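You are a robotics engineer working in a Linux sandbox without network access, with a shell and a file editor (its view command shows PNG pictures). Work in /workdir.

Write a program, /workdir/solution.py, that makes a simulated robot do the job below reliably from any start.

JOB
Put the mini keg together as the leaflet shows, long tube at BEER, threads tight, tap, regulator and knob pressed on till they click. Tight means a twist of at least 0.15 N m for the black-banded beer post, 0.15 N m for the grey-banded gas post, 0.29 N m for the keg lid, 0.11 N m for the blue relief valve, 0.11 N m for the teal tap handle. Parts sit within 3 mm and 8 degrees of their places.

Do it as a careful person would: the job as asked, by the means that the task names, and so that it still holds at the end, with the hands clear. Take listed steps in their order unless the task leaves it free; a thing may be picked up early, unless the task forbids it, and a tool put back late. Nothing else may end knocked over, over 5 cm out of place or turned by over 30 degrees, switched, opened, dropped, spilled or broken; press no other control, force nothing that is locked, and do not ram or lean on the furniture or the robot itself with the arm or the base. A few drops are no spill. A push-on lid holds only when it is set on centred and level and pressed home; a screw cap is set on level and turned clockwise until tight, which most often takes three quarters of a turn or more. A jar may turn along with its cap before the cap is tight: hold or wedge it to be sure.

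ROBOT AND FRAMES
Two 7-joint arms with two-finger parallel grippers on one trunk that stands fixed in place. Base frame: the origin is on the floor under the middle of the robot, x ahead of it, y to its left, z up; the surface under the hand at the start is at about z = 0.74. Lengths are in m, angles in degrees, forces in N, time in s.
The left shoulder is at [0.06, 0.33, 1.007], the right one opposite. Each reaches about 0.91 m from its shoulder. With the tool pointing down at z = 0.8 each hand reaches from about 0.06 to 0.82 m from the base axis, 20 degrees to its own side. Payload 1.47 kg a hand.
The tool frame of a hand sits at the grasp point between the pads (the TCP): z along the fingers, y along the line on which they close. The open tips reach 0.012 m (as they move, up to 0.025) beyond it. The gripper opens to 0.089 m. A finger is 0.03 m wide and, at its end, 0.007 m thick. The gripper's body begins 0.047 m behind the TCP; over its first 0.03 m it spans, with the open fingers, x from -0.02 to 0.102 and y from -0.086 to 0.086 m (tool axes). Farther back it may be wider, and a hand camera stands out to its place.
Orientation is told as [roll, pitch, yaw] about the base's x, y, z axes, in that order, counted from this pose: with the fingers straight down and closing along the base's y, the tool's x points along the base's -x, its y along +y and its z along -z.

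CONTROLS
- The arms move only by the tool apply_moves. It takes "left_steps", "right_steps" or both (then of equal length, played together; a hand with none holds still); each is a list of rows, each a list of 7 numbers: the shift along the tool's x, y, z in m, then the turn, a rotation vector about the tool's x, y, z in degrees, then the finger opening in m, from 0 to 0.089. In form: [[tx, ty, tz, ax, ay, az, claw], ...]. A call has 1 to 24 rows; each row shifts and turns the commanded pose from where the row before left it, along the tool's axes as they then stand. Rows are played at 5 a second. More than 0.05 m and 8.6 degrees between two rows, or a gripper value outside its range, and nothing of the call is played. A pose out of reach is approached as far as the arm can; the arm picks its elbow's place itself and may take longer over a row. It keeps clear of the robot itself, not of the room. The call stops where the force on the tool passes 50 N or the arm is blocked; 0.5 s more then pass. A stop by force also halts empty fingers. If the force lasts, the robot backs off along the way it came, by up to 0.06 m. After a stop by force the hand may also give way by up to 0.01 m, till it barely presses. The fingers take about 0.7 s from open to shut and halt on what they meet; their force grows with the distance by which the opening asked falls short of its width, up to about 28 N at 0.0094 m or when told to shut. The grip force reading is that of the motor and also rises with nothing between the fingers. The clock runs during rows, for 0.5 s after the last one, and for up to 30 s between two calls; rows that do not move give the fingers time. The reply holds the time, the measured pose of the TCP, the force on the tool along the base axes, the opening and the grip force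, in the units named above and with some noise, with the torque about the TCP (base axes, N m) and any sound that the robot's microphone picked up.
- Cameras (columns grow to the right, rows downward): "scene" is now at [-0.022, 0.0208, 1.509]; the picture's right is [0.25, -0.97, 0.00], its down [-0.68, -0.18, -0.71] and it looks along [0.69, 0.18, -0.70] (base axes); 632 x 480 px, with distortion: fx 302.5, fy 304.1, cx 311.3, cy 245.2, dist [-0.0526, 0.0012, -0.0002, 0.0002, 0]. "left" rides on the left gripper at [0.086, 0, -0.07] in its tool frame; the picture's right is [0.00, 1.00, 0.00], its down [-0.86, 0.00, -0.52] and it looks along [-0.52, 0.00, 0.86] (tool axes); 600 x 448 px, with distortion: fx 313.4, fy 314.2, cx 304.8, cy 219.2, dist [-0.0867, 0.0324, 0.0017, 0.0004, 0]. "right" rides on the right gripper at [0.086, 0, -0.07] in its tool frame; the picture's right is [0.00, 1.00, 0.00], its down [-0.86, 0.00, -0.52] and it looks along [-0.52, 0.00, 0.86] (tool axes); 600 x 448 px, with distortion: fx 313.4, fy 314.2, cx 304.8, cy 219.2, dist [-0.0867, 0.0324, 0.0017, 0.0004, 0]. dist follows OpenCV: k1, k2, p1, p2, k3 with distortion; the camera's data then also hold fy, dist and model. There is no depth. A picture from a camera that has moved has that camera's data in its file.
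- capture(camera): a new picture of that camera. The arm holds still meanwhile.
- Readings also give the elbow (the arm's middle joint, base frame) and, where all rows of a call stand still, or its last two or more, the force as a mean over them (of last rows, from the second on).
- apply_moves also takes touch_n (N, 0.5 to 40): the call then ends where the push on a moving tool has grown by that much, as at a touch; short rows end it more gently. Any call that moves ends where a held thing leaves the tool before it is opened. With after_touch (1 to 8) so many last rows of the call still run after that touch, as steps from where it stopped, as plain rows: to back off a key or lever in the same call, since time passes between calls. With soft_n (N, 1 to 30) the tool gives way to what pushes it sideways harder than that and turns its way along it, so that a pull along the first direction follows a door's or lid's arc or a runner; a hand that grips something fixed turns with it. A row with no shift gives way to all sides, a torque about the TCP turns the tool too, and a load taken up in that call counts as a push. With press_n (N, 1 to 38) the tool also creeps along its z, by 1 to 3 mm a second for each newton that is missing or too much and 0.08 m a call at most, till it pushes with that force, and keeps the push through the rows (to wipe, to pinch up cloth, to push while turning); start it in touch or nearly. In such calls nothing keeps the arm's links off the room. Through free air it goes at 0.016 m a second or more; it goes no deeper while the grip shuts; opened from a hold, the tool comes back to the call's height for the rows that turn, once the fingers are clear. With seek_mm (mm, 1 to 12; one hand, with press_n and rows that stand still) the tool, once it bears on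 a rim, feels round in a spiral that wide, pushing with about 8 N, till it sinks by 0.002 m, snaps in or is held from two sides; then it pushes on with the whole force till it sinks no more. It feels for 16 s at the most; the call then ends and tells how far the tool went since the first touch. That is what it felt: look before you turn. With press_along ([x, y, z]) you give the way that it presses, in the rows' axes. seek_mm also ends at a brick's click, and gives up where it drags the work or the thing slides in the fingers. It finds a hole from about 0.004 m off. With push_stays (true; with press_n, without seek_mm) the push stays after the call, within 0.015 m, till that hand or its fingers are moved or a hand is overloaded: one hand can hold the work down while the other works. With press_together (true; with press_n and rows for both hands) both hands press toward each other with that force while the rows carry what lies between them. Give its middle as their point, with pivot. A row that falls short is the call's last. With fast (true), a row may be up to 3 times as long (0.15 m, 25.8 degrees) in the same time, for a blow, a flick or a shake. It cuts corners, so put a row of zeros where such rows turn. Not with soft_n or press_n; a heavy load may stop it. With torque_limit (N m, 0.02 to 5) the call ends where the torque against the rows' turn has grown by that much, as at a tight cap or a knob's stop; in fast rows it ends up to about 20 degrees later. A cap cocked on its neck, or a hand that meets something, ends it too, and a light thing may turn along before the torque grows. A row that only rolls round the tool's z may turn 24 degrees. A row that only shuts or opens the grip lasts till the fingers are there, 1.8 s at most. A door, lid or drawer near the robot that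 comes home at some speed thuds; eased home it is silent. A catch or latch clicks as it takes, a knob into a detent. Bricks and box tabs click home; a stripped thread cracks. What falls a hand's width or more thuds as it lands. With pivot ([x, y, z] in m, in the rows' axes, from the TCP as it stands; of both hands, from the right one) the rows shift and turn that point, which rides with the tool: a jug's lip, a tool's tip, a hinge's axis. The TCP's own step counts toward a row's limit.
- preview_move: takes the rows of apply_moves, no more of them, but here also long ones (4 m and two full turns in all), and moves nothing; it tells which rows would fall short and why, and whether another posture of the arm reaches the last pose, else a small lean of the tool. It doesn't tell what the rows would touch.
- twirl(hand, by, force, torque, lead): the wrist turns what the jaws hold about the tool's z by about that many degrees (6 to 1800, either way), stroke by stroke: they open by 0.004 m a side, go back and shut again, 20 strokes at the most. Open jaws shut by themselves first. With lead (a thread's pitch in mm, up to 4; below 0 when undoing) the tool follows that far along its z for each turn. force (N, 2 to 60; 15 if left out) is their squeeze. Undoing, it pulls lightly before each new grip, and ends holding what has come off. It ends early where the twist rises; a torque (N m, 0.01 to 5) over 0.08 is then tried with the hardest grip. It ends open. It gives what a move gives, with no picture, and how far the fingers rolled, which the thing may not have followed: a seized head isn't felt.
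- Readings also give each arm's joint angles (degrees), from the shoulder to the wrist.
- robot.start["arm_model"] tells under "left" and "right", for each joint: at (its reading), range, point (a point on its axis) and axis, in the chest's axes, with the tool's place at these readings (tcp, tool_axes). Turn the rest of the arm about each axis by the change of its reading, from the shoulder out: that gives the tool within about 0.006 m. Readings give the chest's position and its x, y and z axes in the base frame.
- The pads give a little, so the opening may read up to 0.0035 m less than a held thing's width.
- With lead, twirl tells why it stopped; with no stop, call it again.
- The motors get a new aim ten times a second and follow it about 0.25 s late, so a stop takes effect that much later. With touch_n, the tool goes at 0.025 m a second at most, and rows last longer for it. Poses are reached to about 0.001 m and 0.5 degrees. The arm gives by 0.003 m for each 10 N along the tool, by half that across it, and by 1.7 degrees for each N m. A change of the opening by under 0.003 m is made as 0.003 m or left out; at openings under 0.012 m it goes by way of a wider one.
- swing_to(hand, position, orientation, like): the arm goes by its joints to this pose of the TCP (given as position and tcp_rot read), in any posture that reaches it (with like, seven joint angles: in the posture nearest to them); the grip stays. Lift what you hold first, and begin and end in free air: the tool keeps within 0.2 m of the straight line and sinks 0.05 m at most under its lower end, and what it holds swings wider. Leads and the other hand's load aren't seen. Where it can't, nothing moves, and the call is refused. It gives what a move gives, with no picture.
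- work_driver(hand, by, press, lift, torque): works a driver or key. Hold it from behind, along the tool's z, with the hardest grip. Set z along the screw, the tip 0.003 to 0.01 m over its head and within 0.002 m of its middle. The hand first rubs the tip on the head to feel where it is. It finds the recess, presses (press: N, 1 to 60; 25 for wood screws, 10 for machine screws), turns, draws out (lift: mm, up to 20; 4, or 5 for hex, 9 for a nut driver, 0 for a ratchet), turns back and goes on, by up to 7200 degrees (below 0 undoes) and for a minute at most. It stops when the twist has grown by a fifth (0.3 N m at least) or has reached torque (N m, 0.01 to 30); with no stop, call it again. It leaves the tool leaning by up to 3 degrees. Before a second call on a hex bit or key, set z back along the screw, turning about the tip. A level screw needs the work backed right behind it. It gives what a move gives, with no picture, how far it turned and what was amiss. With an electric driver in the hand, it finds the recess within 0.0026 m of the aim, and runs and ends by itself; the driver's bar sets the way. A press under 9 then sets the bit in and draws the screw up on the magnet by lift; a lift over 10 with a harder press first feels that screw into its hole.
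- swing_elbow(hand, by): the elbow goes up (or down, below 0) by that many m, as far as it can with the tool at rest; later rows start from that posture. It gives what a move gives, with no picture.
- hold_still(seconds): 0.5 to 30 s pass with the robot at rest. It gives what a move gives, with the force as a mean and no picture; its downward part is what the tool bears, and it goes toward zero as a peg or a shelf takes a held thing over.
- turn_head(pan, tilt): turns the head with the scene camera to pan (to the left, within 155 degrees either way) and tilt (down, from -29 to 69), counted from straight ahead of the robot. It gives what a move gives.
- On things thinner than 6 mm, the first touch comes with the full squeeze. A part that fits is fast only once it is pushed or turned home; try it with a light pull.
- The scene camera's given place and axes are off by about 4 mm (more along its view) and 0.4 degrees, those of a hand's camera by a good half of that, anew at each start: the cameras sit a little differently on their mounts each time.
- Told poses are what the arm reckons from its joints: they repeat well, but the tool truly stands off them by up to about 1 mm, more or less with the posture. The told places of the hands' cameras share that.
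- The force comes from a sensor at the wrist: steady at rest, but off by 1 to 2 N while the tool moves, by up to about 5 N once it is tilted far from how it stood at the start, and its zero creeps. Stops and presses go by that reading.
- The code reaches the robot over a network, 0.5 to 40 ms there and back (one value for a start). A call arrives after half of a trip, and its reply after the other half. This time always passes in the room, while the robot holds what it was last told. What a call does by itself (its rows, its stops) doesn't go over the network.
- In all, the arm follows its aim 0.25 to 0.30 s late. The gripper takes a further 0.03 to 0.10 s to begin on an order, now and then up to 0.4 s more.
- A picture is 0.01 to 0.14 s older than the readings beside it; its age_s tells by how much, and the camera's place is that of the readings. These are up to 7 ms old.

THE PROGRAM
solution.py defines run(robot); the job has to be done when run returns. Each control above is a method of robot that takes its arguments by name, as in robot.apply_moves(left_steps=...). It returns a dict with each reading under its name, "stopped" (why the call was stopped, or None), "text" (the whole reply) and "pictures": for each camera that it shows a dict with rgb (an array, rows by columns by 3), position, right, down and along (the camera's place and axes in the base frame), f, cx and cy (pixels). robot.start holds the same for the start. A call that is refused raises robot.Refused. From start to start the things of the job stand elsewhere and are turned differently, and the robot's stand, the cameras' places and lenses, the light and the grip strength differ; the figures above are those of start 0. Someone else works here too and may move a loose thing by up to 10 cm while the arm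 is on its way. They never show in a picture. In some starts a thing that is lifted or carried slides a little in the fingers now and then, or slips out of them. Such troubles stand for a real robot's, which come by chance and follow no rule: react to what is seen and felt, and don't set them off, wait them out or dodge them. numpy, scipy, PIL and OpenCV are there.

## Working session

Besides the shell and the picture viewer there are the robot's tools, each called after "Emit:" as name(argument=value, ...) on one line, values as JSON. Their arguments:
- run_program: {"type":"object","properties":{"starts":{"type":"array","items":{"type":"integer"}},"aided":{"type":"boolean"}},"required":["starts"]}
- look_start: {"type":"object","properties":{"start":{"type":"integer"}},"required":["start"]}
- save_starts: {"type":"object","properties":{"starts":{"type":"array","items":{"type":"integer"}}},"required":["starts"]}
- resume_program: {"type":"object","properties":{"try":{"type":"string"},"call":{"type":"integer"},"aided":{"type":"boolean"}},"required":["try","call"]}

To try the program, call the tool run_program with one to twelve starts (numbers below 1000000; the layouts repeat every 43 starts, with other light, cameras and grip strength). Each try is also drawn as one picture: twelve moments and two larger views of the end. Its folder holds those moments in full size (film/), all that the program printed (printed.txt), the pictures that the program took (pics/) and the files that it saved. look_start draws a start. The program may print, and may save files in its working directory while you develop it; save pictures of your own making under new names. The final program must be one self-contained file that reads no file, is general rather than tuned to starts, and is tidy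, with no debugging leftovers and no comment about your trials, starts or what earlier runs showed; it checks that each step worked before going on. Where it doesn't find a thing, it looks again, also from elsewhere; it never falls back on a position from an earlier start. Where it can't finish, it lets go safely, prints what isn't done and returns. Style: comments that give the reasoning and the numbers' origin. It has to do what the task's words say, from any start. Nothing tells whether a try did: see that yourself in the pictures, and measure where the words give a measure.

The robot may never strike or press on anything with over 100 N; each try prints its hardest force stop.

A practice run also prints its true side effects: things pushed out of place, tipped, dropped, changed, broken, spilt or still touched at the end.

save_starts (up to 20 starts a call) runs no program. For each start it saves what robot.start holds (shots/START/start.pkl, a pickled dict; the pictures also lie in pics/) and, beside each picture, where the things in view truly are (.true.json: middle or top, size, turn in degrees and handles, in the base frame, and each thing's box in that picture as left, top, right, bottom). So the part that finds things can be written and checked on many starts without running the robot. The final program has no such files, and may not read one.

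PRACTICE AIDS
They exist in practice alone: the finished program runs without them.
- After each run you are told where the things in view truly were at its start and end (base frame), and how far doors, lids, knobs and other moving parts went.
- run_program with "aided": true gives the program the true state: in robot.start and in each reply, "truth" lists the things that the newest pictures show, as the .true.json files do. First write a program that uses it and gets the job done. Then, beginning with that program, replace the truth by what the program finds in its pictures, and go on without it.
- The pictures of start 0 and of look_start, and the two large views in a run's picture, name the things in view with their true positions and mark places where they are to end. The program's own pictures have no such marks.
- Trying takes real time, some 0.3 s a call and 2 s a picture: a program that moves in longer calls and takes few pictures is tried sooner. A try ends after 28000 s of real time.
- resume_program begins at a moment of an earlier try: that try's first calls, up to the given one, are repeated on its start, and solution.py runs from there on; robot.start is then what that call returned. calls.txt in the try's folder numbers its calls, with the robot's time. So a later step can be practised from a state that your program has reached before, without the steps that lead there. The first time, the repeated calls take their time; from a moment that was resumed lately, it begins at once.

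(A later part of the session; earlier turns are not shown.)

Emit:
run_program(starts=[4,26,7,8,10,11,12,2], aided=true)

```text
start 4: the program ran to its end; ended at 84 s after 54 calls; force stops 0; side effects: none; picture: runs/031_start4/film.png
truly, at the start (base frame, m): long dip tube middle [0.546, 0.333, 0.82], turned -83.0 degrees; poppet middle [0.558, 0.238, 0.772], turned -83.0 degrees; short dip tube middle [0.708, 0.191, 0.759], turned 43.0 degrees; poppet middle [0.564, 0.19, 0.772], turned -83.0 degrees; lid gasket middle [0.372, 0.007, 0.743], turned 172.0 degrees; black beer tap middle [0.56, -0.149, 0.772], turned -84.0 degrees; grey-banded gas post middle [0.763, 0.209, 0.76], turned -144.0 degrees; grey gas regulator middle [0.614, -0.235, 0.772], turned -152.0 degrees; keg lid middle [0.473, -0.348, 0.749], turned -99.0 degrees; blue relief valve middle [0.42, -0.213, 0.75], turned -38.0 degrees; teal tap handle middle [0.343, -0.142, 0.767], turned -110.0 degrees; yellow pressure knob middle [0.488, -0.209, 0.747], turned 22.0 degrees; mini keg middle [0.55, 0.0, 0.843], turned -90.0 degrees; valve rest middle [0.52, -0.27, 0.745], turned -90.0 degrees; tube stand middle [0.555, 0.262, 0.754], turned -83.0 degrees
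truly, at the end (base frame, m): long dip tube middle [0.546, 0.333, 0.82], turned -83.0 degrees; poppet middle [0.558, 0.238, 0.772], turned -83.0 degrees; short dip tube middle [0.708, 0.191, 0.759], turned 43.0 degrees; poppet middle [0.564, 0.19, 0.772], turned -83.0 degrees; lid gasket middle [0.551, 0.0, 0.911], turned 105.0 degrees; black beer tap middle [0.56, -0.149, 0.772], turned -84.0 degrees; grey-banded gas post middle [0.763, 0.209, 0.76], turned -144.0 degrees; grey gas regulator middle [0.614, -0.235, 0.772], turned -152.0 degrees; keg lid middle [0.473, -0.348, 0.749], turned -99.0 degrees; blue relief valve middle [0.42, -0.213, 0.75], turned -38.0 degrees; teal tap handle middle [0.343, -0.142, 0.767], turned -110.0 degrees; yellow pressure knob middle [0.488, -0.209, 0.747], turned 22.0 degrees; mini keg middle [0.55, 0.0, 0.843], turned -90.0 degrees; knurled bonnet middle [0.41, -0.6, 0.75], turned 90.0 degrees; worn washer middle [0.41, -0.5, 0.744], turned -90.0 degrees; new washer middle [0.51, -0.5, 0.756], turned -90.0 degrees
t70 touch [ 0.9 -0.5 15. ] tilt 1
t70   believed [ 0.3 -0.1] target [-0.2 -0. ] labels [-0.8  0.2] z 0.9145 h -30 in hand [-0.7 24.2 26.6]
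ile "solution.py", line 2024, in wrapped
    o=after(self,r,*a)
  File "solution.py", line 2119, in after_check
    if abs(e[2])>1.6 or t['tilt']>3: (note if step.kind=='gasket' and not DEV.pressed else print)('NOT HOME',step.kind,e.round(1),t['tilt'])
                                                                          ^^^^^^^^^^^
AttributeError: type object 'DEV' has no attribute 'pressed'

real 126 cpu 13

start 26: the program ran to its end; ended at 83 s after 53 calls; force stops 0; side effects: none; picture: runs/031_start26/film.png
truly, at the start (base frame, m): long dip tube middle [0.651, 0.32, 0.82], turned -89.0 degrees; poppet middle [0.653, 0.224, 0.772], turned -89.0 degrees; short dip tube middle [0.733, 0.294, 0.759], turned 166.0 degrees; poppet middle [0.654, 0.176, 0.772], turned -89.0 degrees; lid gasket middle [0.54, 0.238, 0.743], turned 159.0 degrees; black-banded beer post middle [0.528, -0.157, 0.76], turned -54.0 degrees; black beer tap middle [0.773, -0.154, 0.772], turned 78.0 degrees; grey-banded gas post middle [0.508, 0.094, 0.76], turned 35.0 degrees; grey gas regulator middle [0.691, -0.173, 0.772], turned 141.0 degrees; keg lid middle [0.791, -0.363, 0.749], turned 4.0 degrees; blue relief valve middle [0.68, -0.301, 0.75], turned 96.0 degrees; teal tap handle middle [0.58, -0.196, 0.767], turned -159.0 degrees; yellow pressure knob middle [0.505, -0.378, 0.747], turned 83.0 degrees; valve rest middle [0.62, -0.27, 0.745], turned -90.0 degrees; mini keg middle [0.65, 0.0, 0.843], turned -90.0 degrees; worn washer middle [0.51, -0.5, 0.744], turned -90.0 degrees
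truly, at the end (base frame, m): long dip tube middle [0.651, 0.32, 0.82], turned -89.0 degrees; poppet middle [0.653, 0.224, 0.772], turned -89.0 degrees; short dip tube middle [0.733, 0.294, 0.759], turned 166.0 degrees; poppet middle [0.654, 0.176, 0.772], turned -89.0 degrees; lid gasket middle [0.65, 0.001, 0.911], turned 161.0 degrees; black-banded beer post middle [0.528, -0.157, 0.76], turned -54.0 degrees; black beer tap middle [0.773, -0.154, 0.772], turned 78.0 degrees; grey-banded gas post middle [0.508, 0.094, 0.76], turned 35.0 degrees; grey gas regulator middle [0.691, -0.173, 0.772], turned 141.0 degrees; keg lid middle [0.791, -0.363, 0.749], turned 4.0 degrees; blue relief valve middle [0.68, -0.301, 0.75], turned 96.0 degrees; teal tap handle middle [0.58, -0.196, 0.767], turned -159.0 degrees; yellow pressure knob middle [0.505, -0.378, 0.747], turned 83.0 degrees; mini keg middle [0.65, 0.0, 0.843], turned -90.0 degrees; tube stand middle [0.652, 0.248, 0.754], turned -89.0 degrees; leaflet middle [0.958, -0.052, 0.973], turned -96.0 degrees
t69 touch [ 2.1 -0.7 15. ] tilt 1
t69   believed [ 1.3 -0.7] target [ 1.1 -0.8] labels [ 0.2 -1. ] z 0.9143 h 45 in hand [-0.9 24.2 26.1]
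ile "solution.py", line 2024, in wrapped
    o=after(self,r,*a)
  File "solution.py", line 2119, in after_check
    if abs(e[2])>1.6 or t['tilt']>3: (note if step.kind=='gasket' and not DEV.pressed else print)('NOT HOME',step.kind,e.round(1),t['tilt'])
                                                                          ^^^^^^^^^^^
AttributeError: type object 'DEV' has no attribute 'pressed'

real 109 cpu 12

start 7: the program ran to its end; ended at 85 s after 55 calls; force stops 0; side effects: none; picture: runs/031_start7/film.png
truly, at the start (base frame, m): long dip tube middle [0.608, 0.312, 0.82], turned -112.0 degrees; poppet middle [0.572, 0.223, 0.772], turned -112.0 degrees; short dip tube middle [0.746, 0.245, 0.759], turned -14.0 degrees; poppet middle [0.554, 0.178, 0.772], turned -112.0 degrees; lid gasket middle [0.408, 0.244, 0.743], turned 100.0 degrees; black-banded beer post middle [0.718, 0.168, 0.76], turned 13.0 degrees; black beer tap middle [0.602, -0.221, 0.772], turned -137.0 degrees; grey gas regulator middle [0.435, -0.338, 0.772], turned -64.0 degrees; keg lid middle [0.392, -0.045, 0.749], turned -154.0 degrees; blue relief valve middle [0.626, -0.138, 0.75], turned -86.0 degrees; teal tap handle middle [0.367, -0.119, 0.767], turned 157.0 degrees; yellow pressure knob middle [0.399, -0.216, 0.747], turned -66.0 degrees; mini keg middle [0.55, 0.0, 0.843], turned -90.0 degrees; valve rest middle [0.52, -0.27, 0.745], turned -90.0 degrees; tube stand middle [0.581, 0.245, 0.754], turned -112.0 degrees
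truly, at the end (base frame, m): long dip tube middle [0.608, 0.312, 0.82], turned -112.0 degrees; poppet middle [0.572, 0.223, 0.772], turned -112.0 degrees; short dip tube middle [0.746, 0.245, 0.759], turned -14.0 degrees; poppet middle [0.554, 0.178, 0.772], turned -112.0 degrees; lid gasket middle [0.55, 0.0, 0.911], turned 144.0 degrees; black-banded beer post middle [0.718, 0.168, 0.76], turned 13.0 degrees; black beer tap middle [0.602, -0.221, 0.772], turned -137.0 degrees; grey-banded gas post middle [0.724, -0.035, 0.76], turned 176.0 degrees; grey gas regulator middle [0.435, -0.338, 0.772], turned -64.0 degrees; keg lid middle [0.392, -0.045, 0.749], turned -154.0 degrees; blue relief valve middle [0.626, -0.138, 0.75], turned -86.0 degrees; teal tap handle middle [0.367, -0.119, 0.767], turned 157.0 degrees; yellow pressure knob middle [0.399, -0.216, 0.747], turned -66.0 degrees; mini keg middle [0.55, 0.0, 0.843], turned -90.0 degrees; knurled bonnet middle [0.41, -0.6, 0.75], turned 90.0 degrees; worn washer middle [0.41, -0.5, 0.744], turned -90.0 degrees
t71 touch [ 0.9 -0.5 17. ] tilt 1
t71   believed [ 0.2 -0.6] target [ 0.3 -0.7] labels [ 0.  -0.8] z 0.9163 h -30 in hand [-1.  24.2 25.8]
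ile "solution.py", line 2024, in wrapped
    o=after(self,r,*a)
  File "solution.py", line 2119, in after_check
    if abs(e[2])>1.6 or t['tilt']>3: (note if step.kind=='gasket' and not DEV.pressed else print)('NOT HOME',step.kind,e.round(1),t['tilt'])
                                                                          ^^^^^^^^^^^
AttributeError: type object 'DEV' has no attribute 'pressed'

real 111 cpu 12

start 8: the program ran to its end; ended at 84 s after 53 calls; force stops 0; side effects: none; picture: runs/031_start8/film.png
truly, at the start (base frame, m): long dip tube middle [0.68, 0.285, 0.82], turned -114.0 degrees; poppet middle [0.641, 0.198, 0.772], turned -114.0 degrees; short dip tube middle [0.75, 0.286, 0.759], turned -159.0 degrees; poppet middle [0.621, 0.154, 0.772], turned -114.0 degrees; lid gasket middle [0.717, 0.391, 0.743], turned 166.0 degrees; black-banded beer post middle [0.745, -0.084, 0.76], turned -144.0 degrees; black beer tap middle [0.703, -0.214, 0.772], turned 81.0 degrees; grey-banded gas post middle [0.539, 0.263, 0.76], turned -13.0 degrees; grey gas regulator middle [0.764, -0.312, 0.772], turned -28.0 degrees; keg lid middle [0.487, -0.19, 0.749], turned 175.0 degrees; blue relief valve middle [0.467, 0.017, 0.75], turned 26.0 degrees; teal tap handle middle [0.414, -0.159, 0.767], turned 111.0 degrees; yellow pressure knob middle [0.486, -0.256, 0.747], turned -32.0 degrees; valve rest middle [0.57, -0.27, 0.745], turned -90.0 degrees; mini keg middle [0.6, 0.0, 0.843], turned -90.0 degrees
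truly, at the end (base frame, m): long dip tube middle [0.68, 0.285, 0.82], turned -114.0 degrees; poppet middle [0.641, 0.198, 0.772], turned -114.0 degrees; short dip tube middle [0.75, 0.286, 0.759], turned -159.0 degrees; poppet middle [0.621, 0.154, 0.772], turned -114.0 degrees; lid gasket middle [0.601, 0.0, 0.912], turned 165.0 degrees; black-banded beer post middle [0.745, -0.084, 0.76], turned -144.0 degrees; black beer tap middle [0.703, -0.214, 0.772], turned 81.0 degrees; grey-banded gas post middle [0.539, 0.263, 0.76], turned -13.0 degrees; grey gas regulator middle [0.764, -0.312, 0.772], turned -28.0 degrees; keg lid middle [0.487, -0.19, 0.749], turned 175.0 degrees; blue relief valve middle [0.467, 0.017, 0.75], turned 26.0 degrees; teal tap handle middle [0.414, -0.159, 0.767], turned 111.0 degrees; yellow pressure knob middle [0.486, -0.256, 0.747], turned -32.0 degrees; mini keg middle [0.6, 0.0, 0.843], turned -90.0 degrees; knurled bonnet middle [0.46, -0.6, 0.75], turned 90.0 degrees; tube stand middle [0.651, 0.22, 0.754], turned -114.0 degrees
t71 touch [ 0.4 -1.4 16. ] tilt 0
t71   believed [ 0.4 -1.2] target [-0.2 -0.9] labels [-1. -1.] z 0.9158 h -30 in hand [-0.1 24.2 25.7]
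ile "solution.py", line 2024, in wrapped
    o=after(self,r,*a)
  File "solution.py", line 2119, in after_check
    if abs(e[2])>1.6 or t['tilt']>3: (note if step.kind=='gasket' and not DEV.pressed else print)('NOT HOME',step.kind,e.round(1),t['tilt'])
                                                                          ^^^^^^^^^^^
AttributeError: type object 'DEV' has no attribute 'pressed'

real 109 cpu 12

start 10: the program ran to its end; ended at 82 s after 52 calls; force stops 0; side effects: none; picture: runs/031_start10/film.png
truly, at the start (base frame, m): long dip tube middle [0.664, 0.342, 0.82], turned -87.0 degrees; poppet middle [0.669, 0.246, 0.772], turned -87.0 degrees; short dip tube middle [0.713, 0.133, 0.759], turned -67.0 degrees; poppet middle [0.672, 0.198, 0.772], turned -87.0 degrees; lid gasket middle [0.444, 0.218, 0.743], turned -75.0 degrees; black-banded beer post middle [0.443, 0.328, 0.76], turned 31.0 degrees; black beer tap middle [0.707, -0.106, 0.772], turned -166.0 degrees; grey-banded gas post middle [0.592, 0.277, 0.76], turned 31.0 degrees; grey gas regulator middle [0.709, -0.201, 0.772], turned 141.0 degrees; keg lid middle [0.372, 0.052, 0.749], turned 160.0 degrees; teal tap handle middle [0.522, -0.274, 0.767], turned 59.0 degrees; yellow pressure knob middle [0.367, -0.272, 0.747], turned -74.0 degrees; mini keg middle [0.55, 0.05, 0.843], turned -90.0 degrees; valve rest middle [0.52, -0.22, 0.745], turned -90.0 degrees; tube stand middle [0.668, 0.27, 0.754], turned -87.0 degrees
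truly, at the end (base frame, m): long dip tube middle [0.664, 0.342, 0.82], turned -87.0 degrees; poppet middle [0.669, 0.246, 0.772], turned -87.0 degrees; short dip tube middle [0.713, 0.133, 0.759], turned -67.0 degrees; poppet middle [0.672, 0.198, 0.772], turned -87.0 degrees; lid gasket middle [0.551, 0.05, 0.911], turned -75.0 degrees; black-banded beer post middle [0.443, 0.328, 0.76], turned 31.0 degrees; black beer tap middle [0.707, -0.106, 0.772], turned -166.0 degrees; grey-banded gas post middle [0.592, 0.277, 0.76], turned 31.0 degrees; grey gas regulator middle [0.709, -0.201, 0.772], turned 141.0 degrees; keg lid middle [0.372, 0.052, 0.749], turned 160.0 degrees; blue relief valve middle [0.72, 0.016, 0.75], turned -37.0 degrees; teal tap handle middle [0.522, -0.274, 0.767], turned 59.0 degrees; yellow pressure knob middle [0.367, -0.272, 0.747], turned -74.0 degrees; mini keg middle [0.55, 0.05, 0.843], turned -90.0 degrees; knurled bonnet middle [0.41, -0.55, 0.75], turned 90.0 degrees; worn washer middle [0.41, -0.45, 0.744], turned -90.0 degrees
t68 touch [ 0.9 -0.5 15. ] tilt 1
t68   believed [ 0.2 -0.6] target [ 0.2 -0. ] labels [-0.3 -0.1] z 0.9140 h -30 in hand [-1.  24.2 26.9]
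ile "solution.py", line 2024, in wrapped
    o=after(self,r,*a)
  File "solution.py", line 2119, in after_check
    if abs(e[2])>1.6 or t['tilt']>3: (note if step.kind=='gasket' and not DEV.pressed else print)('NOT HOME',step.kind,e.round(1),t['tilt'])
                                                                          ^^^^^^^^^^^
AttributeError: type object 'DEV' has no attribute 'pressed'

real 120 cpu 12

start 11: the program ran to its end; ended at 82 s after 51 calls; force stops 0; side effects: none; picture: runs/031_start11/film.png
truly, at the start (base frame, m): long dip tube middle [0.734, 0.426, 0.82], turned -92.0 degrees; poppet middle [0.73, 0.33, 0.772], turned -92.0 degrees; short dip tube middle [0.691, 0.23, 0.759], turned -124.0 degrees; poppet middle [0.728, 0.282, 0.772], turned -92.0 degrees; lid gasket middle [0.473, 0.409, 0.743], turned -120.0 degrees; black-banded beer post middle [0.582, 0.335, 0.76], turned -144.0 degrees; black beer tap middle [0.722, -0.08, 0.772], turned 71.0 degrees; grey-banded gas post middle [0.548, 0.254, 0.76], turned -123.0 degrees; grey gas regulator middle [0.791, -0.17, 0.772], turned 1.0 degrees; keg lid middle [0.872, -0.211, 0.749], turned -14.0 degrees; blue relief valve middle [0.446, 0.046, 0.75], turned 141.0 degrees; teal tap handle middle [0.472, -0.132, 0.767], turned -146.0 degrees; yellow pressure knob middle [0.473, -0.255, 0.747], turned 136.0 degrees; mini keg middle [0.65, 0.1, 0.843], turned -90.0 degrees
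truly, at the end (base frame, m): long dip tube middle [0.734, 0.426, 0.82], turned -92.0 degrees; poppet middle [0.73, 0.33, 0.772], turned -92.0 degrees; short dip tube middle [0.691, 0.23, 0.759], turned -124.0 degrees; poppet middle [0.728, 0.282, 0.772], turned -92.0 degrees; lid gasket middle [0.651, 0.1, 0.912], turned -118.0 degrees; black-banded beer post middle [0.582, 0.335, 0.76], turned -144.0 degrees; black beer tap middle [0.722, -0.08, 0.772], turned 71.0 degrees; grey-banded gas post middle [0.548, 0.254, 0.76], turned -123.0 degrees; grey gas regulator middle [0.791, -0.17, 0.772], turned 1.0 degrees; keg lid middle [0.872, -0.211, 0.749], turned -14.0 degrees; blue relief valve middle [0.446, 0.046, 0.75], turned 141.0 degrees; teal tap handle middle [0.472, -0.132, 0.767], turned -146.0 degrees; yellow pressure knob middle [0.473, -0.255, 0.747], turned 136.0 degrees; mini keg middle [0.65, 0.1, 0.843], turned -90.0 degrees; leaflet middle [0.953, 0.122, 0.973], turned -82.0 degrees; valve rest middle [0.62, -0.17, 0.745], turned -90.0 degrees
t69 touch [ 0.5 -1.3 16. ] tilt 1
t69   believed [0.7 0.4] target [0.8 0.6] labels [0.3 1.4] z 0.9147 h -23 in hand [-0.5 24.2 26.3]
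ile "solution.py", line 2024, in wrapped
    o=after(self,r,*a)
  File "solution.py", line 2119, in after_check
    if abs(e[2])>1.6 or t['tilt']>3: (note if step.kind=='gasket' and not DEV.pressed else print)('NOT HOME',step.kind,e.round(1),t['tilt'])
                                                                          ^^^^^^^^^^^
AttributeError: type object 'DEV' has no attribute 'pressed'

real 107 cpu 12

start 12: the program ran to its end; ended at 85 s after 54 calls; force stops 0; side effects: none; picture: runs/031_start12/film.png
truly, at the start (base frame, m): long dip tube middle [0.561, 0.327, 0.82], turned -57.0 degrees; poppet middle [0.612, 0.246, 0.772], turned -57.0 degrees; short dip tube middle [0.692, 0.088, 0.759], turned -67.0 degrees; poppet middle [0.638, 0.206, 0.772], turned -57.0 degrees; lid gasket middle [0.381, 0.193, 0.743], turned 115.0 degrees; black-banded beer post middle [0.371, 0.01, 0.76], turned 3.0 degrees; black beer tap middle [0.723, -0.23, 0.772], turned 117.0 degrees; grey-banded gas post middle [0.411, 0.066, 0.76], turned 129.0 degrees; grey gas regulator middle [0.704, -0.343, 0.772], turned 65.0 degrees; keg lid middle [0.38, -0.106, 0.749], turned -93.0 degrees; blue relief valve middle [0.591, -0.216, 0.75], turned -135.0 degrees; teal tap handle middle [0.464, -0.255, 0.767], turned 51.0 degrees; yellow pressure knob middle [0.512, -0.189, 0.747], turned -176.0 degrees; mini keg middle [0.55, 0.0, 0.843], turned -90.0 degrees; valve rest middle [0.52, -0.27, 0.745], turned -90.0 degrees; tube stand middle [0.599, 0.267, 0.754], turned -57.0 degrees
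truly, at the end (base frame, m): long dip tube middle [0.561, 0.327, 0.82], turned -57.0 degrees; poppet middle [0.612, 0.246, 0.772], turned -57.0 degrees; short dip tube middle [0.692, 0.088, 0.759], turned -67.0 degrees; poppet middle [0.638, 0.206, 0.772], turned -57.0 degrees; lid gasket middle [0.551, 0.001, 0.912], turned 164.0 degrees; black-banded beer post middle [0.371, 0.01, 0.76], turned 3.0 degrees; black beer tap middle [0.723, -0.23, 0.772], turned 117.0 degrees; grey-banded gas post middle [0.411, 0.066, 0.76], turned 129.0 degrees; grey gas regulator middle [0.704, -0.343, 0.772], turned 65.0 degrees; keg lid middle [0.38, -0.106, 0.749], turned -93.0 degrees; blue relief valve middle [0.591, -0.216, 0.75], turned -135.0 degrees; teal tap handle middle [0.464, -0.255, 0.767], turned 51.0 degrees; yellow pressure knob middle [0.512, -0.189, 0.747], turned -176.0 degrees; mini keg middle [0.55, 0.0, 0.843], turned -90.0 degrees; knurled bonnet middle [0.41, -0.6, 0.75], turned 90.0 degrees; worn washer middle [0.41, -0.5, 0.744], turned -90.0 degrees
t72 touch [ 0.4 -1.4 16. ] tilt 4
t72   believed [-0.5 -1.4] target [-0.7 -1. ] labels [-1.3 -0.7] z 0.9147 h -30 in hand [ 0.7 24.2 26.5]
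ile "solution.py", line 2024, in wrapped
    o=after(self,r,*a)
  File "solution.py", line 2119, in after_check
    if abs(e[2])>1.6 or t['tilt']>3: (note if step.kind=='gasket' and not DEV.pressed else print)('NOT HOME',step.kind,e.round(1),t['tilt'])
                                                                          ^^^^^^^^^^^
AttributeError: type object 'DEV' has no attribute 'pressed'

real 124 cpu 12

start 2: the program ran to its end; ended at 82 s after 52 calls; force stops 0; side effects: none; picture: runs/031_start2/film.png
truly, at the start (base frame, m): long dip tube middle [0.696, 0.306, 0.82], turned -101.0 degrees; poppet middle [0.678, 0.212, 0.772], turned -101.0 degrees; short dip tube middle [0.667, 0.102, 0.759], turned -91.0 degrees; poppet middle [0.669, 0.165, 0.772], turned -101.0 degrees; lid gasket middle [0.562, 0.207, 0.743], turned -52.0 degrees; black-banded beer post middle [0.814, 0.259, 0.76], turned 111.0 degrees; black beer tap middle [0.754, -0.206, 0.772], turned 123.0 degrees; grey-banded gas post middle [0.554, 0.106, 0.76], turned 50.0 degrees; grey gas regulator middle [0.711, -0.399, 0.772], turned -54.0 degrees; keg lid middle [0.621, -0.209, 0.749], turned -111.0 degrees; blue relief valve middle [0.48, 0.003, 0.75], turned 71.0 degrees; teal tap handle middle [0.457, -0.095, 0.767], turned -50.0 degrees; yellow pressure knob middle [0.527, -0.414, 0.747], turned 106.0 degrees; mini keg middle [0.65, -0.05, 0.843], turned -90.0 degrees; valve rest middle [0.62, -0.32, 0.745], turned -90.0 degrees; tube stand middle [0.683, 0.235, 0.754], turned -101.0 degrees
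truly, at the end (base frame, m): long dip tube middle [0.696, 0.306, 0.82], turned -101.0 degrees; poppet middle [0.678, 0.212, 0.772], turned -101.0 degrees; short dip tube middle [0.667, 0.102, 0.759], turned -91.0 degrees; poppet middle [0.669, 0.165, 0.772], turned -101.0 degrees; lid gasket middle [0.649, -0.05, 0.903], turned -51.0 degrees; black-banded beer post middle [0.814, 0.259, 0.76], turned 111.0 degrees; black beer tap middle [0.754, -0.206, 0.772], turned 123.0 degrees; grey-banded gas post middle [0.554, 0.106, 0.76], turned 50.0 degrees; grey gas regulator middle [0.711, -0.399, 0.772], turned -54.0 degrees; keg lid middle [0.621, -0.209, 0.749], turned -111.0 degrees; blue relief valve middle [0.48, 0.003, 0.75], turned 71.0 degrees; teal tap handle middle [0.457, -0.095, 0.767], turned -50.0 degrees; yellow pressure knob middle [0.527, -0.414, 0.747], turned 106.0 degrees; mini keg middle [0.65, -0.05, 0.843], turned -90.0 degrees; leaflet middle [0.941, -0.018, 0.973], turned -98.0 degrees; knurled bonnet middle [0.51, -0.65, 0.75], turned 90.0 degrees
t68 touch [ 0.6 -0.8 16. ] tilt 1
t68   believed [-0.1 -0. ] target [ 0.7 -1. ] labels [ 0.1 -1.2] z 0.9156 h 37 in hand [-0.9 24.2 25.7]
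t82 on [-1.  0.  0.] tilt 0
real 124 cpu 12
```

```bash
cd /workdir; wc -l src/*.py; cat tmp/build.sh; cat src/a_head.py src/b1_shape.py src/b2_steps.py src/b3_hand.py
```

```text
    67 src/a_head.py
   141 src/b1_shape.py
   111 src/b2_steps.py
   124 src/b3_hand.py
   142 src/c_view.py
   365 src/d_fit.py
   228 src/e_arm.py
   241 src/f_plan.py
   557 src/g_job.py
   157 src/z_dev.py
  2133 total
#!/bin/sh
# usage: build.sh final | dev [True|False]
cd /workdir
if [ "$1" = final ]; then cat src/[a-y]*.py > solution.py; else (cat src/[a-z]*.py; echo "CHEAT=${2:-False}"; [ -n "$3" ] && cat $3) > solution.py; fi
python3 -c "import ast;ast.parse(open('solution.py').read())" && wc -l solution.py
"""Assembles the mini keg in the leaflet's order with two arms and their hand cameras.

Every part is a turned solid. It is found by matching its outline and paint in pictures, taken with a
grip that is planned round the other things, looked at again over its place, set down by touch, and
then screwed tight or pressed home. Lengths are in m, angles in degrees. The sizes of the keg and its
parts were measured on the kit; those of the robot come from its description.
"""
from collections import namedtuple
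from functools import cached_property, lru_cache

import cv2
import numpy as np
from scipy.optimize import least_squares, linear_sum_assignment
from scipy.spatial.transform import Rotation

MM = 0.001
UP = np.array([0.0, 0.0, 1.0])
TABLE = 0.74


class Mishap(Exception):
    """A step did not go as planned; it is tried again after a new look."""


def wrap(angle):
    return (angle + 180.0) % 360.0 - 180.0


def unit(v):
    return v / np.maximum(np.linalg.norm(v, axis=-1, keepdims=True), 1e-12)


def level(azimuth):
    """Horizontal unit vector(s) at an azimuth."""
    a = np.radians(azimuth)
    return np.stack([np.cos(a), np.sin(a), 0 * a], -1)


def level_frames(azimuths):
    """For each azimuth, the rows ahead, left and up."""
    return np.stack([level(azimuths), level(azimuths + 90), level(azimuths) * 0 + UP], 1)


def bearing(v):
    return np.degrees(np.arctan2(v[..., 1], v[..., 0]))


def at_height(point, z):
    return np.array([point[0], point[1], z])


def apart(a, b):
    """Horizontal distance."""
    return np.linalg.norm(a[..., :2] - b[..., :2], axis=-1)


def mesh(*lines):
    return np.stack(np.meshgrid(*lines, indexing="ij"), -1).reshape(-1, len(lines))


def around(span, step):
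    return np.arange(-round(span / step), round(span / step) + 1) * step


def square_grid(span, step):
    """Horizontal offsets."""
    return mesh(around(span, step), around(span, step), [0.0])


# ---------------------------------------------------------------------------------------------- shapes

PAINTS = ["steel", "dark", "grey", "pale", "band", "white", "red", "blue", "teal", "yellow"]


class Shape:
    """A turned solid. Bands are (top, radius below, radius above, paint) in mm from the foot up;
    bores are the radii of the openings in its foot and its top."""

    def __init__(self, bands, bores=(0, 0), ring=False):
        lows = [0] + [band[0] for band in bands[:-1]]
        self.bands = [(z * MM, top * MM, r0 * MM, r1 * MM, paint) for z, (top, r0, r1, paint) in zip(lows, bands)]
        self.bores = [r * MM for r in bores]
        self.ring = ring
        self.height = self.bands[-1][1]
        self.radius = max(max(band[2:4]) for band in self.bands)
        self.templates = {}

    def radius_at(self, z):
        heights = [h for band in self.bands for h in (band[0], band[1] - 1e-6)]
        return np.interp(z, heights, [r for band in self.bands for r in band[2:4]], left=0, right=0)

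    def foot_height(self, lean):
        """How high its foot is over the surface that it rests on, leaning that far from upright."""
        sine, cosine = abs(np.sin(np.radians(lean))), np.cos(np.radians(lean))
        return max(max(r0 * sine - z0 * cosine, r1 * sine - z1 * cosine) for z0, z1, r0, r1, _ in self.bands)

    def skin(self, foot, axis):
        """Rings of points over the surface."""
        first = unit(np.cross(axis, level(90.0) if abs(axis[2]) > 0.5 else UP))
        ring = level(np.arange(0, 360, 30.0)) @ [first, np.cross(axis, first), axis]
        return foot + np.vstack([ring * max(r0, r1) + axis * z for z0, z1, r0, r1, _ in self.bands
                                 for z in np.linspace(z0, z1, 2 + int((z1 - z0) / 0.03))])

    def in_sight(self, points, eye):
        """Marches from each point toward the eye and tells whether the solid is out of the way."""
        rays = points[:, None] + unit(eye - points)[:, None] * np.geomspace(0.7 * MM, 0.15, 24)[:, None]
        return (np.hypot(rays[..., 0], rays[..., 1]) > self.radius_at(rays[..., 2]) - 0.1 * MM).all(1)

    def outline(self, eye, spacing):
        """Points and tangents on the contours and rims seen from an eye in the shape's xz plane."""
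        points, tangents = [], []

        def facing(z, r, slope, cosine):
            return eye[0] * cosine - r - slope * (eye[2] - z) > 0

        def rim(z, r, slopes=None):
            count = max(8, int(2 * np.pi * r / spacing))
            out = level((np.arange(count) + 0.5) * 360 / count)
            if slopes:  # a smooth joint shows only where the surface turns away there
                out = out[facing(z, r, slopes[0], out[:, 0]) != facing(z, r, slopes[1], out[:, 0])]
            points.append(out * r + UP * z)
            tangents.append(np.cross(UP, out) * 2 * np.pi * r / count)

        below = None
        for z0, z1, r0, r1, paint in self.bands:
            slope, count = (r1 - r0) / (z1 - z0), min(14, max(1, round((z1 - z0) / spacing)))
            z = z0 + (np.arange(count) + 0.5) * (z1 - z0) / count
            cosine = (r0 + slope * (eye[2] - z0)) / max(eye[0], 1e-6)
            for side in (-1, 1) if abs(cosine) < 1 else ():
                out = level(side * np.degrees(np.arccos(cosine)))
                points.append(np.outer(r0 + slope * (z - z0), out) + np.outer(z, UP))
                tangents.append(np.tile((out * slope + UP) * (z1 - z0) / count, (count, 1)))
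            step = below is not None and abs(below[0] - r0) > 0.4 * MM
            rim(z0, r0, (below[1], slope) if below and not step and below[2] == paint else None)
            if step:
                rim(z0, below[0])
            below = (r1, slope, paint)
        rim(self.height, below[0])
        for z, r in zip((0, self.height), self.bores):
            if r:
                rim(z, r)
        points, tangents = np.vstack(points), np.vstack(tangents)
        seen = self.in_sight(points, eye)
        return points[seen], tangents[seen]

    def patches(self, eye, count):
        """Points spread evenly over what the eye sees of the surface, with normals and paints."""
        rings = []  # height, radius, normal's radial and axial part, area, paint
        inner = self.bores[0]
        rings += [] if self.ring or not inner else [(0, inner / 2, 0, -1, inner ** 2, "dark")]
        below = "dark"
        for z0, z1, r0, r1, paint in self.bands + [(self.height, self.height, self.bores[1], 0, None)]:
            for share in (0.3, 0.7):
                r = inner + share * (r0 - inner)
                rings.append((z0, r, 0, np.sign(inner - r0), r * abs(r0 - inner), paint if r0 > inner else below))
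                if paint:
                    r = r0 + share * (r1 - r0)
                    rings.append((z0 + share * (z1 - z0), r, 1, (r0 - r1) / (z1 - z0), r * (z1 - z0), paint))
            inner, below = r1, paint
        if self.bores[1] and not self.ring:
            rings.append((self.height, self.bores[1] / 2, 0, 1, self.bores[1] ** 2, "dark"))
        out = level(np.arange(7.5, 360, 15.0))
        points = np.vstack([out * r + UP * z for z, r, *_ in rings])
        normals = np.vstack([(out * radial + UP * axial) * area for _, _, radial, axial, area, _ in rings])
        paints = np.repeat([PAINTS.index(ring[5] or "dark") for ring in rings], len(out))
        shown = np.maximum((normals * unit(eye - points)).sum(1), 0) * self.in_sight(points, eye)
        picks = np.searchsorted(np.cumsum(shown), (np.arange(count) + 0.5) / count * shown.sum())
        return points[picks], unit(normals[picks]), paints[picks]

    def template(self, angle, distance, fine):
        """Outline and patches for an eye at this angle (degrees) off the axis and this distance from the middle."""
        key = (angle, distance, fine)
        if key not in self.templates:
            eye = UP * self.height / 2 + distance * np.array([np.sin(np.radians(angle)), 0, np.cos(np.radians(angle))])
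            spacing = max(self.radius / 3, 3 * MM) / (2.5 if fine else 1)
            self.templates[key] = self.outline(eye, spacing) + self.patches(eye, 48 if fine else 20)
        return self.templates[key]


def tube_shape(length):
    return Shape([(length - 5, 3.8, 3.8, "steel"), (length, 7, 7, "steel")], (2.6, 2.6))


POST = Shape([(18, 12.9, 12.9, "steel"), (25, 10.8, 10.8, "band"), (37, 9.7, 9.7, "steel"), (40, 9.7, 8, "steel")], (7, 3))
SHAPES = {
    "long tube": tube_shape(145),
    "short tube": tube_shape(39),
    "poppet": Shape([(8, 2.3, 2.3, "white"), (17, 6.4, 6.4, "steel"), (19, 6.2, 6.2, "white"), (25, 6.2, 3, "white")]),
    "gas post": POST,
    "beer post": POST,
    "gasket": Shape([(6, 29, 29, "red")], (24, 24), ring=True),
    "lid": Shape([(18, 29, 29, "steel")], (23, 4.2)),
    "valve": Shape([(6, 3.5, 3.5, "yellow"), (18, 10.5, 10.5, "blue"), (21, 10.5, 8, "blue")]),
    "tap": Shape([(14, 15.8, 15.8, "dark"), (31, 13.5, 13.5, "dark"), (50.8, 10.5, 10.5, "steel"),
                  (52.5, 10.5, 8.7, "steel"), (64, 3.7, 3.7, "steel")], (10, 0)),
    "regulator": Shape([(14, 15.9, 15.9, "grey"), (31.4, 13.4, 13.4, "grey"), (50, 13.7, 13.7, "steel"),
                        (52.3, 13.7, 12.3, "steel"), (63.5, 4, 4, "yellow")], (10, 0)),
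    "handle": Shape([(10, 10.5, 10.5, "teal"), (45, 10.5, 13, "teal"), (51.5, 13, 12.3, "teal"), (55, 12.3, 7.5, "teal")],
                    (4.5, 0)),
    "knob": Shape([(10, 14, 14, "yellow"), (15, 14, 12.5, "yellow")], (3.7, 0)),
}
PORT = Shape([(12, 8, 8, "steel")], (0, 4.3))
NECK = Shape([(16, 23, 23, "steel")], (0, 19.7))
BARREL = Shape([(168, 102, 102, "steel")], (0, 97))
FLANGE = Shape([(12, 8, 8, "steel"), (17, 7, 7, "steel")], (0, 2.6))  # a port with its tube in
# What sticks out sideways: its shape, how far from the axis it begins and at what height.
NOSES = {"tap": (Shape([(36, 4.2, 4.2, "steel")]), 11 * MM, 42 * MM),
         "regulator": (Shape([(11, 11, 11, "steel")]), 14 * MM, 41 * MM)}


# ---------------------------------------------------------------------------------------------- the job

DECK = 0.9  # the keg's top plate
STAND = 0.768  # top of the block that holds the long tube and the poppets
# Places across the keg, to the left of its neck as seen from the front, where the labels are.
BEER, MIDDLE, GAS = -0.068, 0.0, 0.068

# Heights of a part's foot: where it meets what takes it, where it comes to rest when set on, and where it ends.
# A thread has its pitch and the twist that the job asks for.
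Step = namedtuple("Step", "kind site entry rest home fixing pitch twist", defaults=(None, 0, 0))
STEPS = [
    Step("long tube", BEER, 0.912, 0.772, 0.772),
    Step("short tube", GAS, 0.912, 0.878, 0.878),
    Step("poppet", BEER, 0.917, 0.909, 0.909),
    Step("poppet", GAS, 0.917, 0.909, 0.909),
    Step("gas post", GAS, 0.934, 0.9045, 0.900, "screw", 1.5 * MM, 0.15),
    Step("beer post", BEER, 0.934, 0.9045, 0.900, "screw", 1.5 * MM, 0.15),
    Step("gasket", MIDDLE, 0.916, 0.915, 0.900),
    Step("lid", MIDDLE, 0.916, 0.913, 0.906, "screw", 3 * MM, 0.29),
    Step("valve", MIDDLE, 0.924, 0.922, 0.918, "screw", 1.1 * MM, 0.11),
    Step("tap", BEER, 0.940, 0.928, 0.927, "snap"),
    Step("regulator", GAS, 0.940, 0.928, 0.927, "snap"),
    Step("handle", BEER, 0.991, 0.9855, 0.979, "screw", 3 * MM, 0.11),
    Step("knob", GAS, 0.991, 0.980, 0.979, "snap"),
]

# How each part is taken, in mm: its width between the pads, and how high over its foot the fingers'
# lowest corner stays. That is as low as the place on the keg allows: the posts' fingers pass over the
# keg's rim, and the tubes hang by their flanges. The gasket is taken by its wall, so it stays round.
GRIPS = {"long tube": (14, 137), "short tube": (14, 31), "poppet": (12, 10), "gas post": (25, 10.5),
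         "beer post": (25, 10.5), "gasket": (9.5, 1.5), "lid": (58, 5), "valve": (21, 7.5), "tap": (27, 18),
         "regulator": (28, 18), "handle": (26, 26), "knob": (28, 3)}
PINS = {"tap": (8, 53.5), "regulator": (7, 53.5)}
# A part that has fallen over: how far it then leans from upright, which follows from its outline, and its
# grip. The fingers have to clear the table as it lies and as it stands; the regulator is taken across its gauge.
LYING = {"long tube": (89, 14, 121), "short tube": (85, 14, 15), "poppet": (90, 12.5, -2), "gas post": (93, 25, 1.5),
         "beer post": (93, 25, 1.5), "valve": (92, 21, 1.5), "tap": (98, 31.6, 1),
         "regulator": (93.5, 38.7, 15), "handle": (87, 25, 12), "knob": (90, 28, 1.5)}
# The leans that a part can end up with after a fall; one with a spout or gauge can lie on either side.
FALLEN = {**{kind: [lean] for kind, (lean, *_) in LYING.items()}, "gasket": [], "lid": [180], "knob": [90, 180],
          "tap": [98, -98], "regulator": [93.5, -93.5]}
TOPPLERS = ("long tube", "short tube", "poppet")  # too slender to be stood up on the table
IN_STAND = {"long tube": 0.748, "poppet": 0.760}  # height of the foot
WALL = 24.2 * MM  # from the gasket's middle to the middle between two flat pads on its wall


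def resting(kind, places, lean):
    """Feet, axes and noses of a part at rest. A place is the point of the surface under its middle and a heading;
    the part leans toward that heading, and its spout or gauge points to the left, down to the table if it lies."""
    shape, sine, cosine = SHAPES[kind], np.sin(np.radians(lean)), np.cos(np.radians(lean))
    ahead, left = level(places[..., 3]), level(places[..., 3] + 90)
    feet = places[..., :3] - ahead * sine * shape.height / 2 + UP * shape.foot_height(lean)
    return feet, ahead * sine + UP * cosine, unit(left - 0.14 * abs(sine) * UP) if kind in NOSES else None


class Piece:
    """A part and how it stands: its foot, its axis toward the top, and which way its spout or gauge points."""

    def __init__(self, kind, foot, axis=UP, nose=None):
        self.kind, self.shape = kind, SHAPES[kind]
        self.foot, self.axis, self.nose = foot, axis, nose
        self.score = 1.0  # how well it was seen

    @classmethod
    def at(cls, kind, place, lean):
        return cls(kind, *resting(kind, place, lean))

    @property
    def middle(self):
        return self.foot + self.axis * self.shape.height / 2

    @property
    def upright(self):
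        return self.axis[2] > 0.5

    @property
    def lying(self):
        return abs(self.axis[2]) <= 0.5

    @property
    def heading(self):
        return bearing(self.axis) if self.nose is None else bearing(self.nose) - 90

    @property
    def lean(self):
        return np.degrees(np.arctan2(self.axis @ level(self.heading), self.axis[2]))

    @property
    def place(self):
        return np.array([*self.middle[:2], self.foot[2] - self.shape.foot_height(self.lean), self.heading])

    def moved(self, turn, shift):
        return Piece(self.kind, turn @ self.foot + shift, turn @ self.axis, None if self.nose is None else turn @ self.nose)

    def solids(self):
        """The turned solids that it is made of, each as shape, foot and axis."""
        yield self.shape, self.foot, self.axis
        if self.nose is not None:
            shape, out, height = NOSES[self.kind]
            yield shape, self.foot + self.axis * height + self.nose * out, self.nose

    def points(self):
        return np.vstack([shape.skin(foot, axis) for shape, foot, axis in self.solids()])

    def columns(self):
        """What it takes up, as columns from the table: the ends of a line, a radius round it, a top."""
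        for shape, foot, axis in self.solids():
            top = foot + axis * shape.height
            yield [*foot[:2], *top[:2], shape.radius, max(foot[2], top[2]) + shape.radius * np.hypot(*axis[:2])]


# ---------------------------------------------------------------------------------------------- the hand
# A pose is x, y, z of the TCP, the heading of the side that bears the camera, and the tilt of the
# fingers from straight down toward that heading. So the fingers always close along a level line.

CAMERA = np.array([0.086, 0.0, -0.07])
CAMERA_AXES = np.array([[0, 1, 0], [-0.856, 0, -0.517], [-0.517, 0, 0.856]]).T  # right, down, along
SHUT_TIP = np.array([0.015, 0.0, 0.0224])  # the middle of the shut fingers' front edge, as the camera sees it
REACH = 0.638  # of the 0.648 that upper arm and forearm span
WRIST = 163  # how far the last joint may be planned to turn
TILTS = (-35.5, 65.5)  # beyond these the camera or the box on the back comes lower than the finger tips


def tool_axes(heading, tilt):
    ahead, angle = level(heading), np.radians(tilt)[..., None]
    x, z = np.cos(angle) * ahead + np.sin(angle) * UP, np.sin(angle) * ahead - np.cos(angle) * UP
    return np.stack([x, np.cross(z, x), z], -1)


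def axes_of(poses):
    return tool_axes(poses[..., 3], poses[..., 4])


def shifted(poses, shift):
    return poses + np.append(shift, [0, 0])


def tip_depth(gap):
    """How far the finger tips reach beyond the TCP: they ride on 55 mm links, 12 mm beyond it when open."""
    return np.sqrt(0.055 ** 2 - (gap / 2 - 0.009) ** 2) - 0.030


def finger_boxes(gap):
    """The fingers as boxes (low corner, high corner) in the tool frame, measured from the pad's face and tip."""
    boxes = []
    for half, inner, outer, back, front in ((15, 0, 7, 10, 0), (15, 0, 11, 38, 10), (14, 1, 22, 48, 38),
                                            (14, 3, 36, 59, 48), (10, 3, 49, 85, 59)):
        box = np.array([[-half, inner, -back], [half, outer, -front]]) * MM + [0, gap / 2, tip_depth(gap)]
        boxes += [box, np.sort(box * [1, -1, 1], axis=0)]
    return boxes


# The gripper's body in two steps, the box on its back, the camera and its bracket, the round wrist as a cross.
BODY_BOXES = np.array([[[-23, -53, -85], [23, 53, -46]], [[-30, -50, -180], [30, 50, -85]],
                       [[-55, -16, -118], [-30, 16, -80]], [[76, -14, -97], [110, 14, -64]],
                       [[40, -6, -120], [76, 6, -96]], [[-39, -16, -290], [39, 16, -130]],
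                       [[-28, -30, -290], [28, 30, -180]]]) * MM


def corners(box):
    return mesh(*box.T)


@lru_cache(None)
def hand_points(gap):
    """Points over the hand's surface, closer together than a part is wide where it can meet one."""
    points = []
    for box in finger_boxes(gap) + list(BODY_BOXES):
        spacing = 0.016 if box[1, 2] > -0.07 else 0.028
        grid = mesh(*[np.linspace(low, high, 2 + int((high - low) / spacing)) for low, high in box.T])
        points.append(grid[((grid == box[0]) | (grid == box[1])).any(1)])
    return np.vstack(points)


def clearance(points, columns):
    """For each set of points, the least distance to the columns; below 0 inside one."""
    least = np.full(len(points), 0.1)
    x, y, z = np.moveaxis(points.astype(np.float32), -1, 0)
    lowest = z.min(1)
    for x0, y0, x1, y1, radius, top in columns:
        near = np.flatnonzero(lowest < top + 0.04)
        dx, dy, run_x, run_y = x[near] - x0, y[near] - y0, x1 - x0, y1 - y0
        share = np.clip((dx * run_x + dy * run_y) / (run_x ** 2 + run_y ** 2 + 1e-9), 0, 1)
        beside, above = np.hypot(dx - share * run_x, dy - share * run_y) - radius, z[near] - top
        distance = np.hypot(beside.clip(0), above.clip(0)) + np.maximum(beside, above).clip(None, 0)
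        least[near] = np.minimum(least[near], distance.min(1))
    return least


class Hold:
    """A part in the frame of a hand that takes it with this tilt. The part leans toward
    the hand's heading, and its spout or gauge is turned from that heading."""

    def __init__(self, kind, tilt, grip=None, turn=None, lean=0.0):
        shape, (self.width, self.lowest) = SHAPES[kind], np.multiply(grip or GRIPS[kind], MM)
        # Open, the pads leave 7 mm to each side. From the rise on, the tips are over the part and its foot shows.
        self.opening = self.width + 0.014
        self.rise = max(0.035, shape.height - self.lowest + 0.015)
        self.clear = shape.height - self.lowest + 0.003  # the least rise that takes the tips off the part
        up, back = tool_axes(0.0, tilt).T @ UP, tool_axes(0.0, tilt + lean).T
        axis, nose = back @ UP, None if turn is None else back @ level(turn)
        if abs(axis @ up) > 0.5:
            # A tilted pad takes the part near its lower corner, 4 mm from its edge at the least.
            aside = -np.clip(0.024 * np.tan(np.radians(tilt)), -0.011, 0.011)
            height = self.lowest + (0.015 - abs(aside)) * abs(up[0]) - shape.foot_height(lean)
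            foot = np.array([aside, WALL if self.width < 0.02 and shape.ring else 0, tip_depth(self.width)]) - up * height
        else:
            tips = mesh([-0.015, 0.015], [0], [tip_depth(self.width)])
            offset = (shape.radius_at(self.lowest + 0.02) - self.width / 2) * nose[1] if kind == "regulator" else 0
            foot = np.linalg.solve([axis, up, [0, 1, 0]], [(tips @ axis).min() - self.lowest,
                                                           (tips @ up).min() - shape.radius / 6 + shape.foot_height(lean), offset])
        self.piece = Piece(kind, foot, axis, nose)

    @property
    def tilt(self):
        """The hand's tilt at which the part is upright."""
        return np.degrees(np.arctan2(self.piece.axis[0], -self.piece.axis[2]))

    def heading(self, nose):
        """The hand's heading at which the upright part's nose points that way."""
        return bearing(nose) - bearing(tool_axes(0.0, self.tilt) @ self.piece.nose)

    def poses(self, feet, headings, leans=0.0):
        """The hand's poses that put the part on these feet."""
        tilts = wrap(np.full(len(headings), self.tilt) - leans)
        return np.column_stack([feet - tool_axes(headings, tilts) @ self.piece.foot, headings, tilts])

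    def choices(self, piece):
        """All poses of the hand in which the held part is where that one is."""
        if piece.lying:
            return self.poses(piece.foot, piece.heading + np.array([0, 180.0]), piece.lean * np.array([1, -1]))
        headings = np.arange(0, 360, 7.5) if self.piece.nose is None else np.array([self.heading(piece.nose)])
        return self.poses(piece.foot, headings, piece.lean)
```

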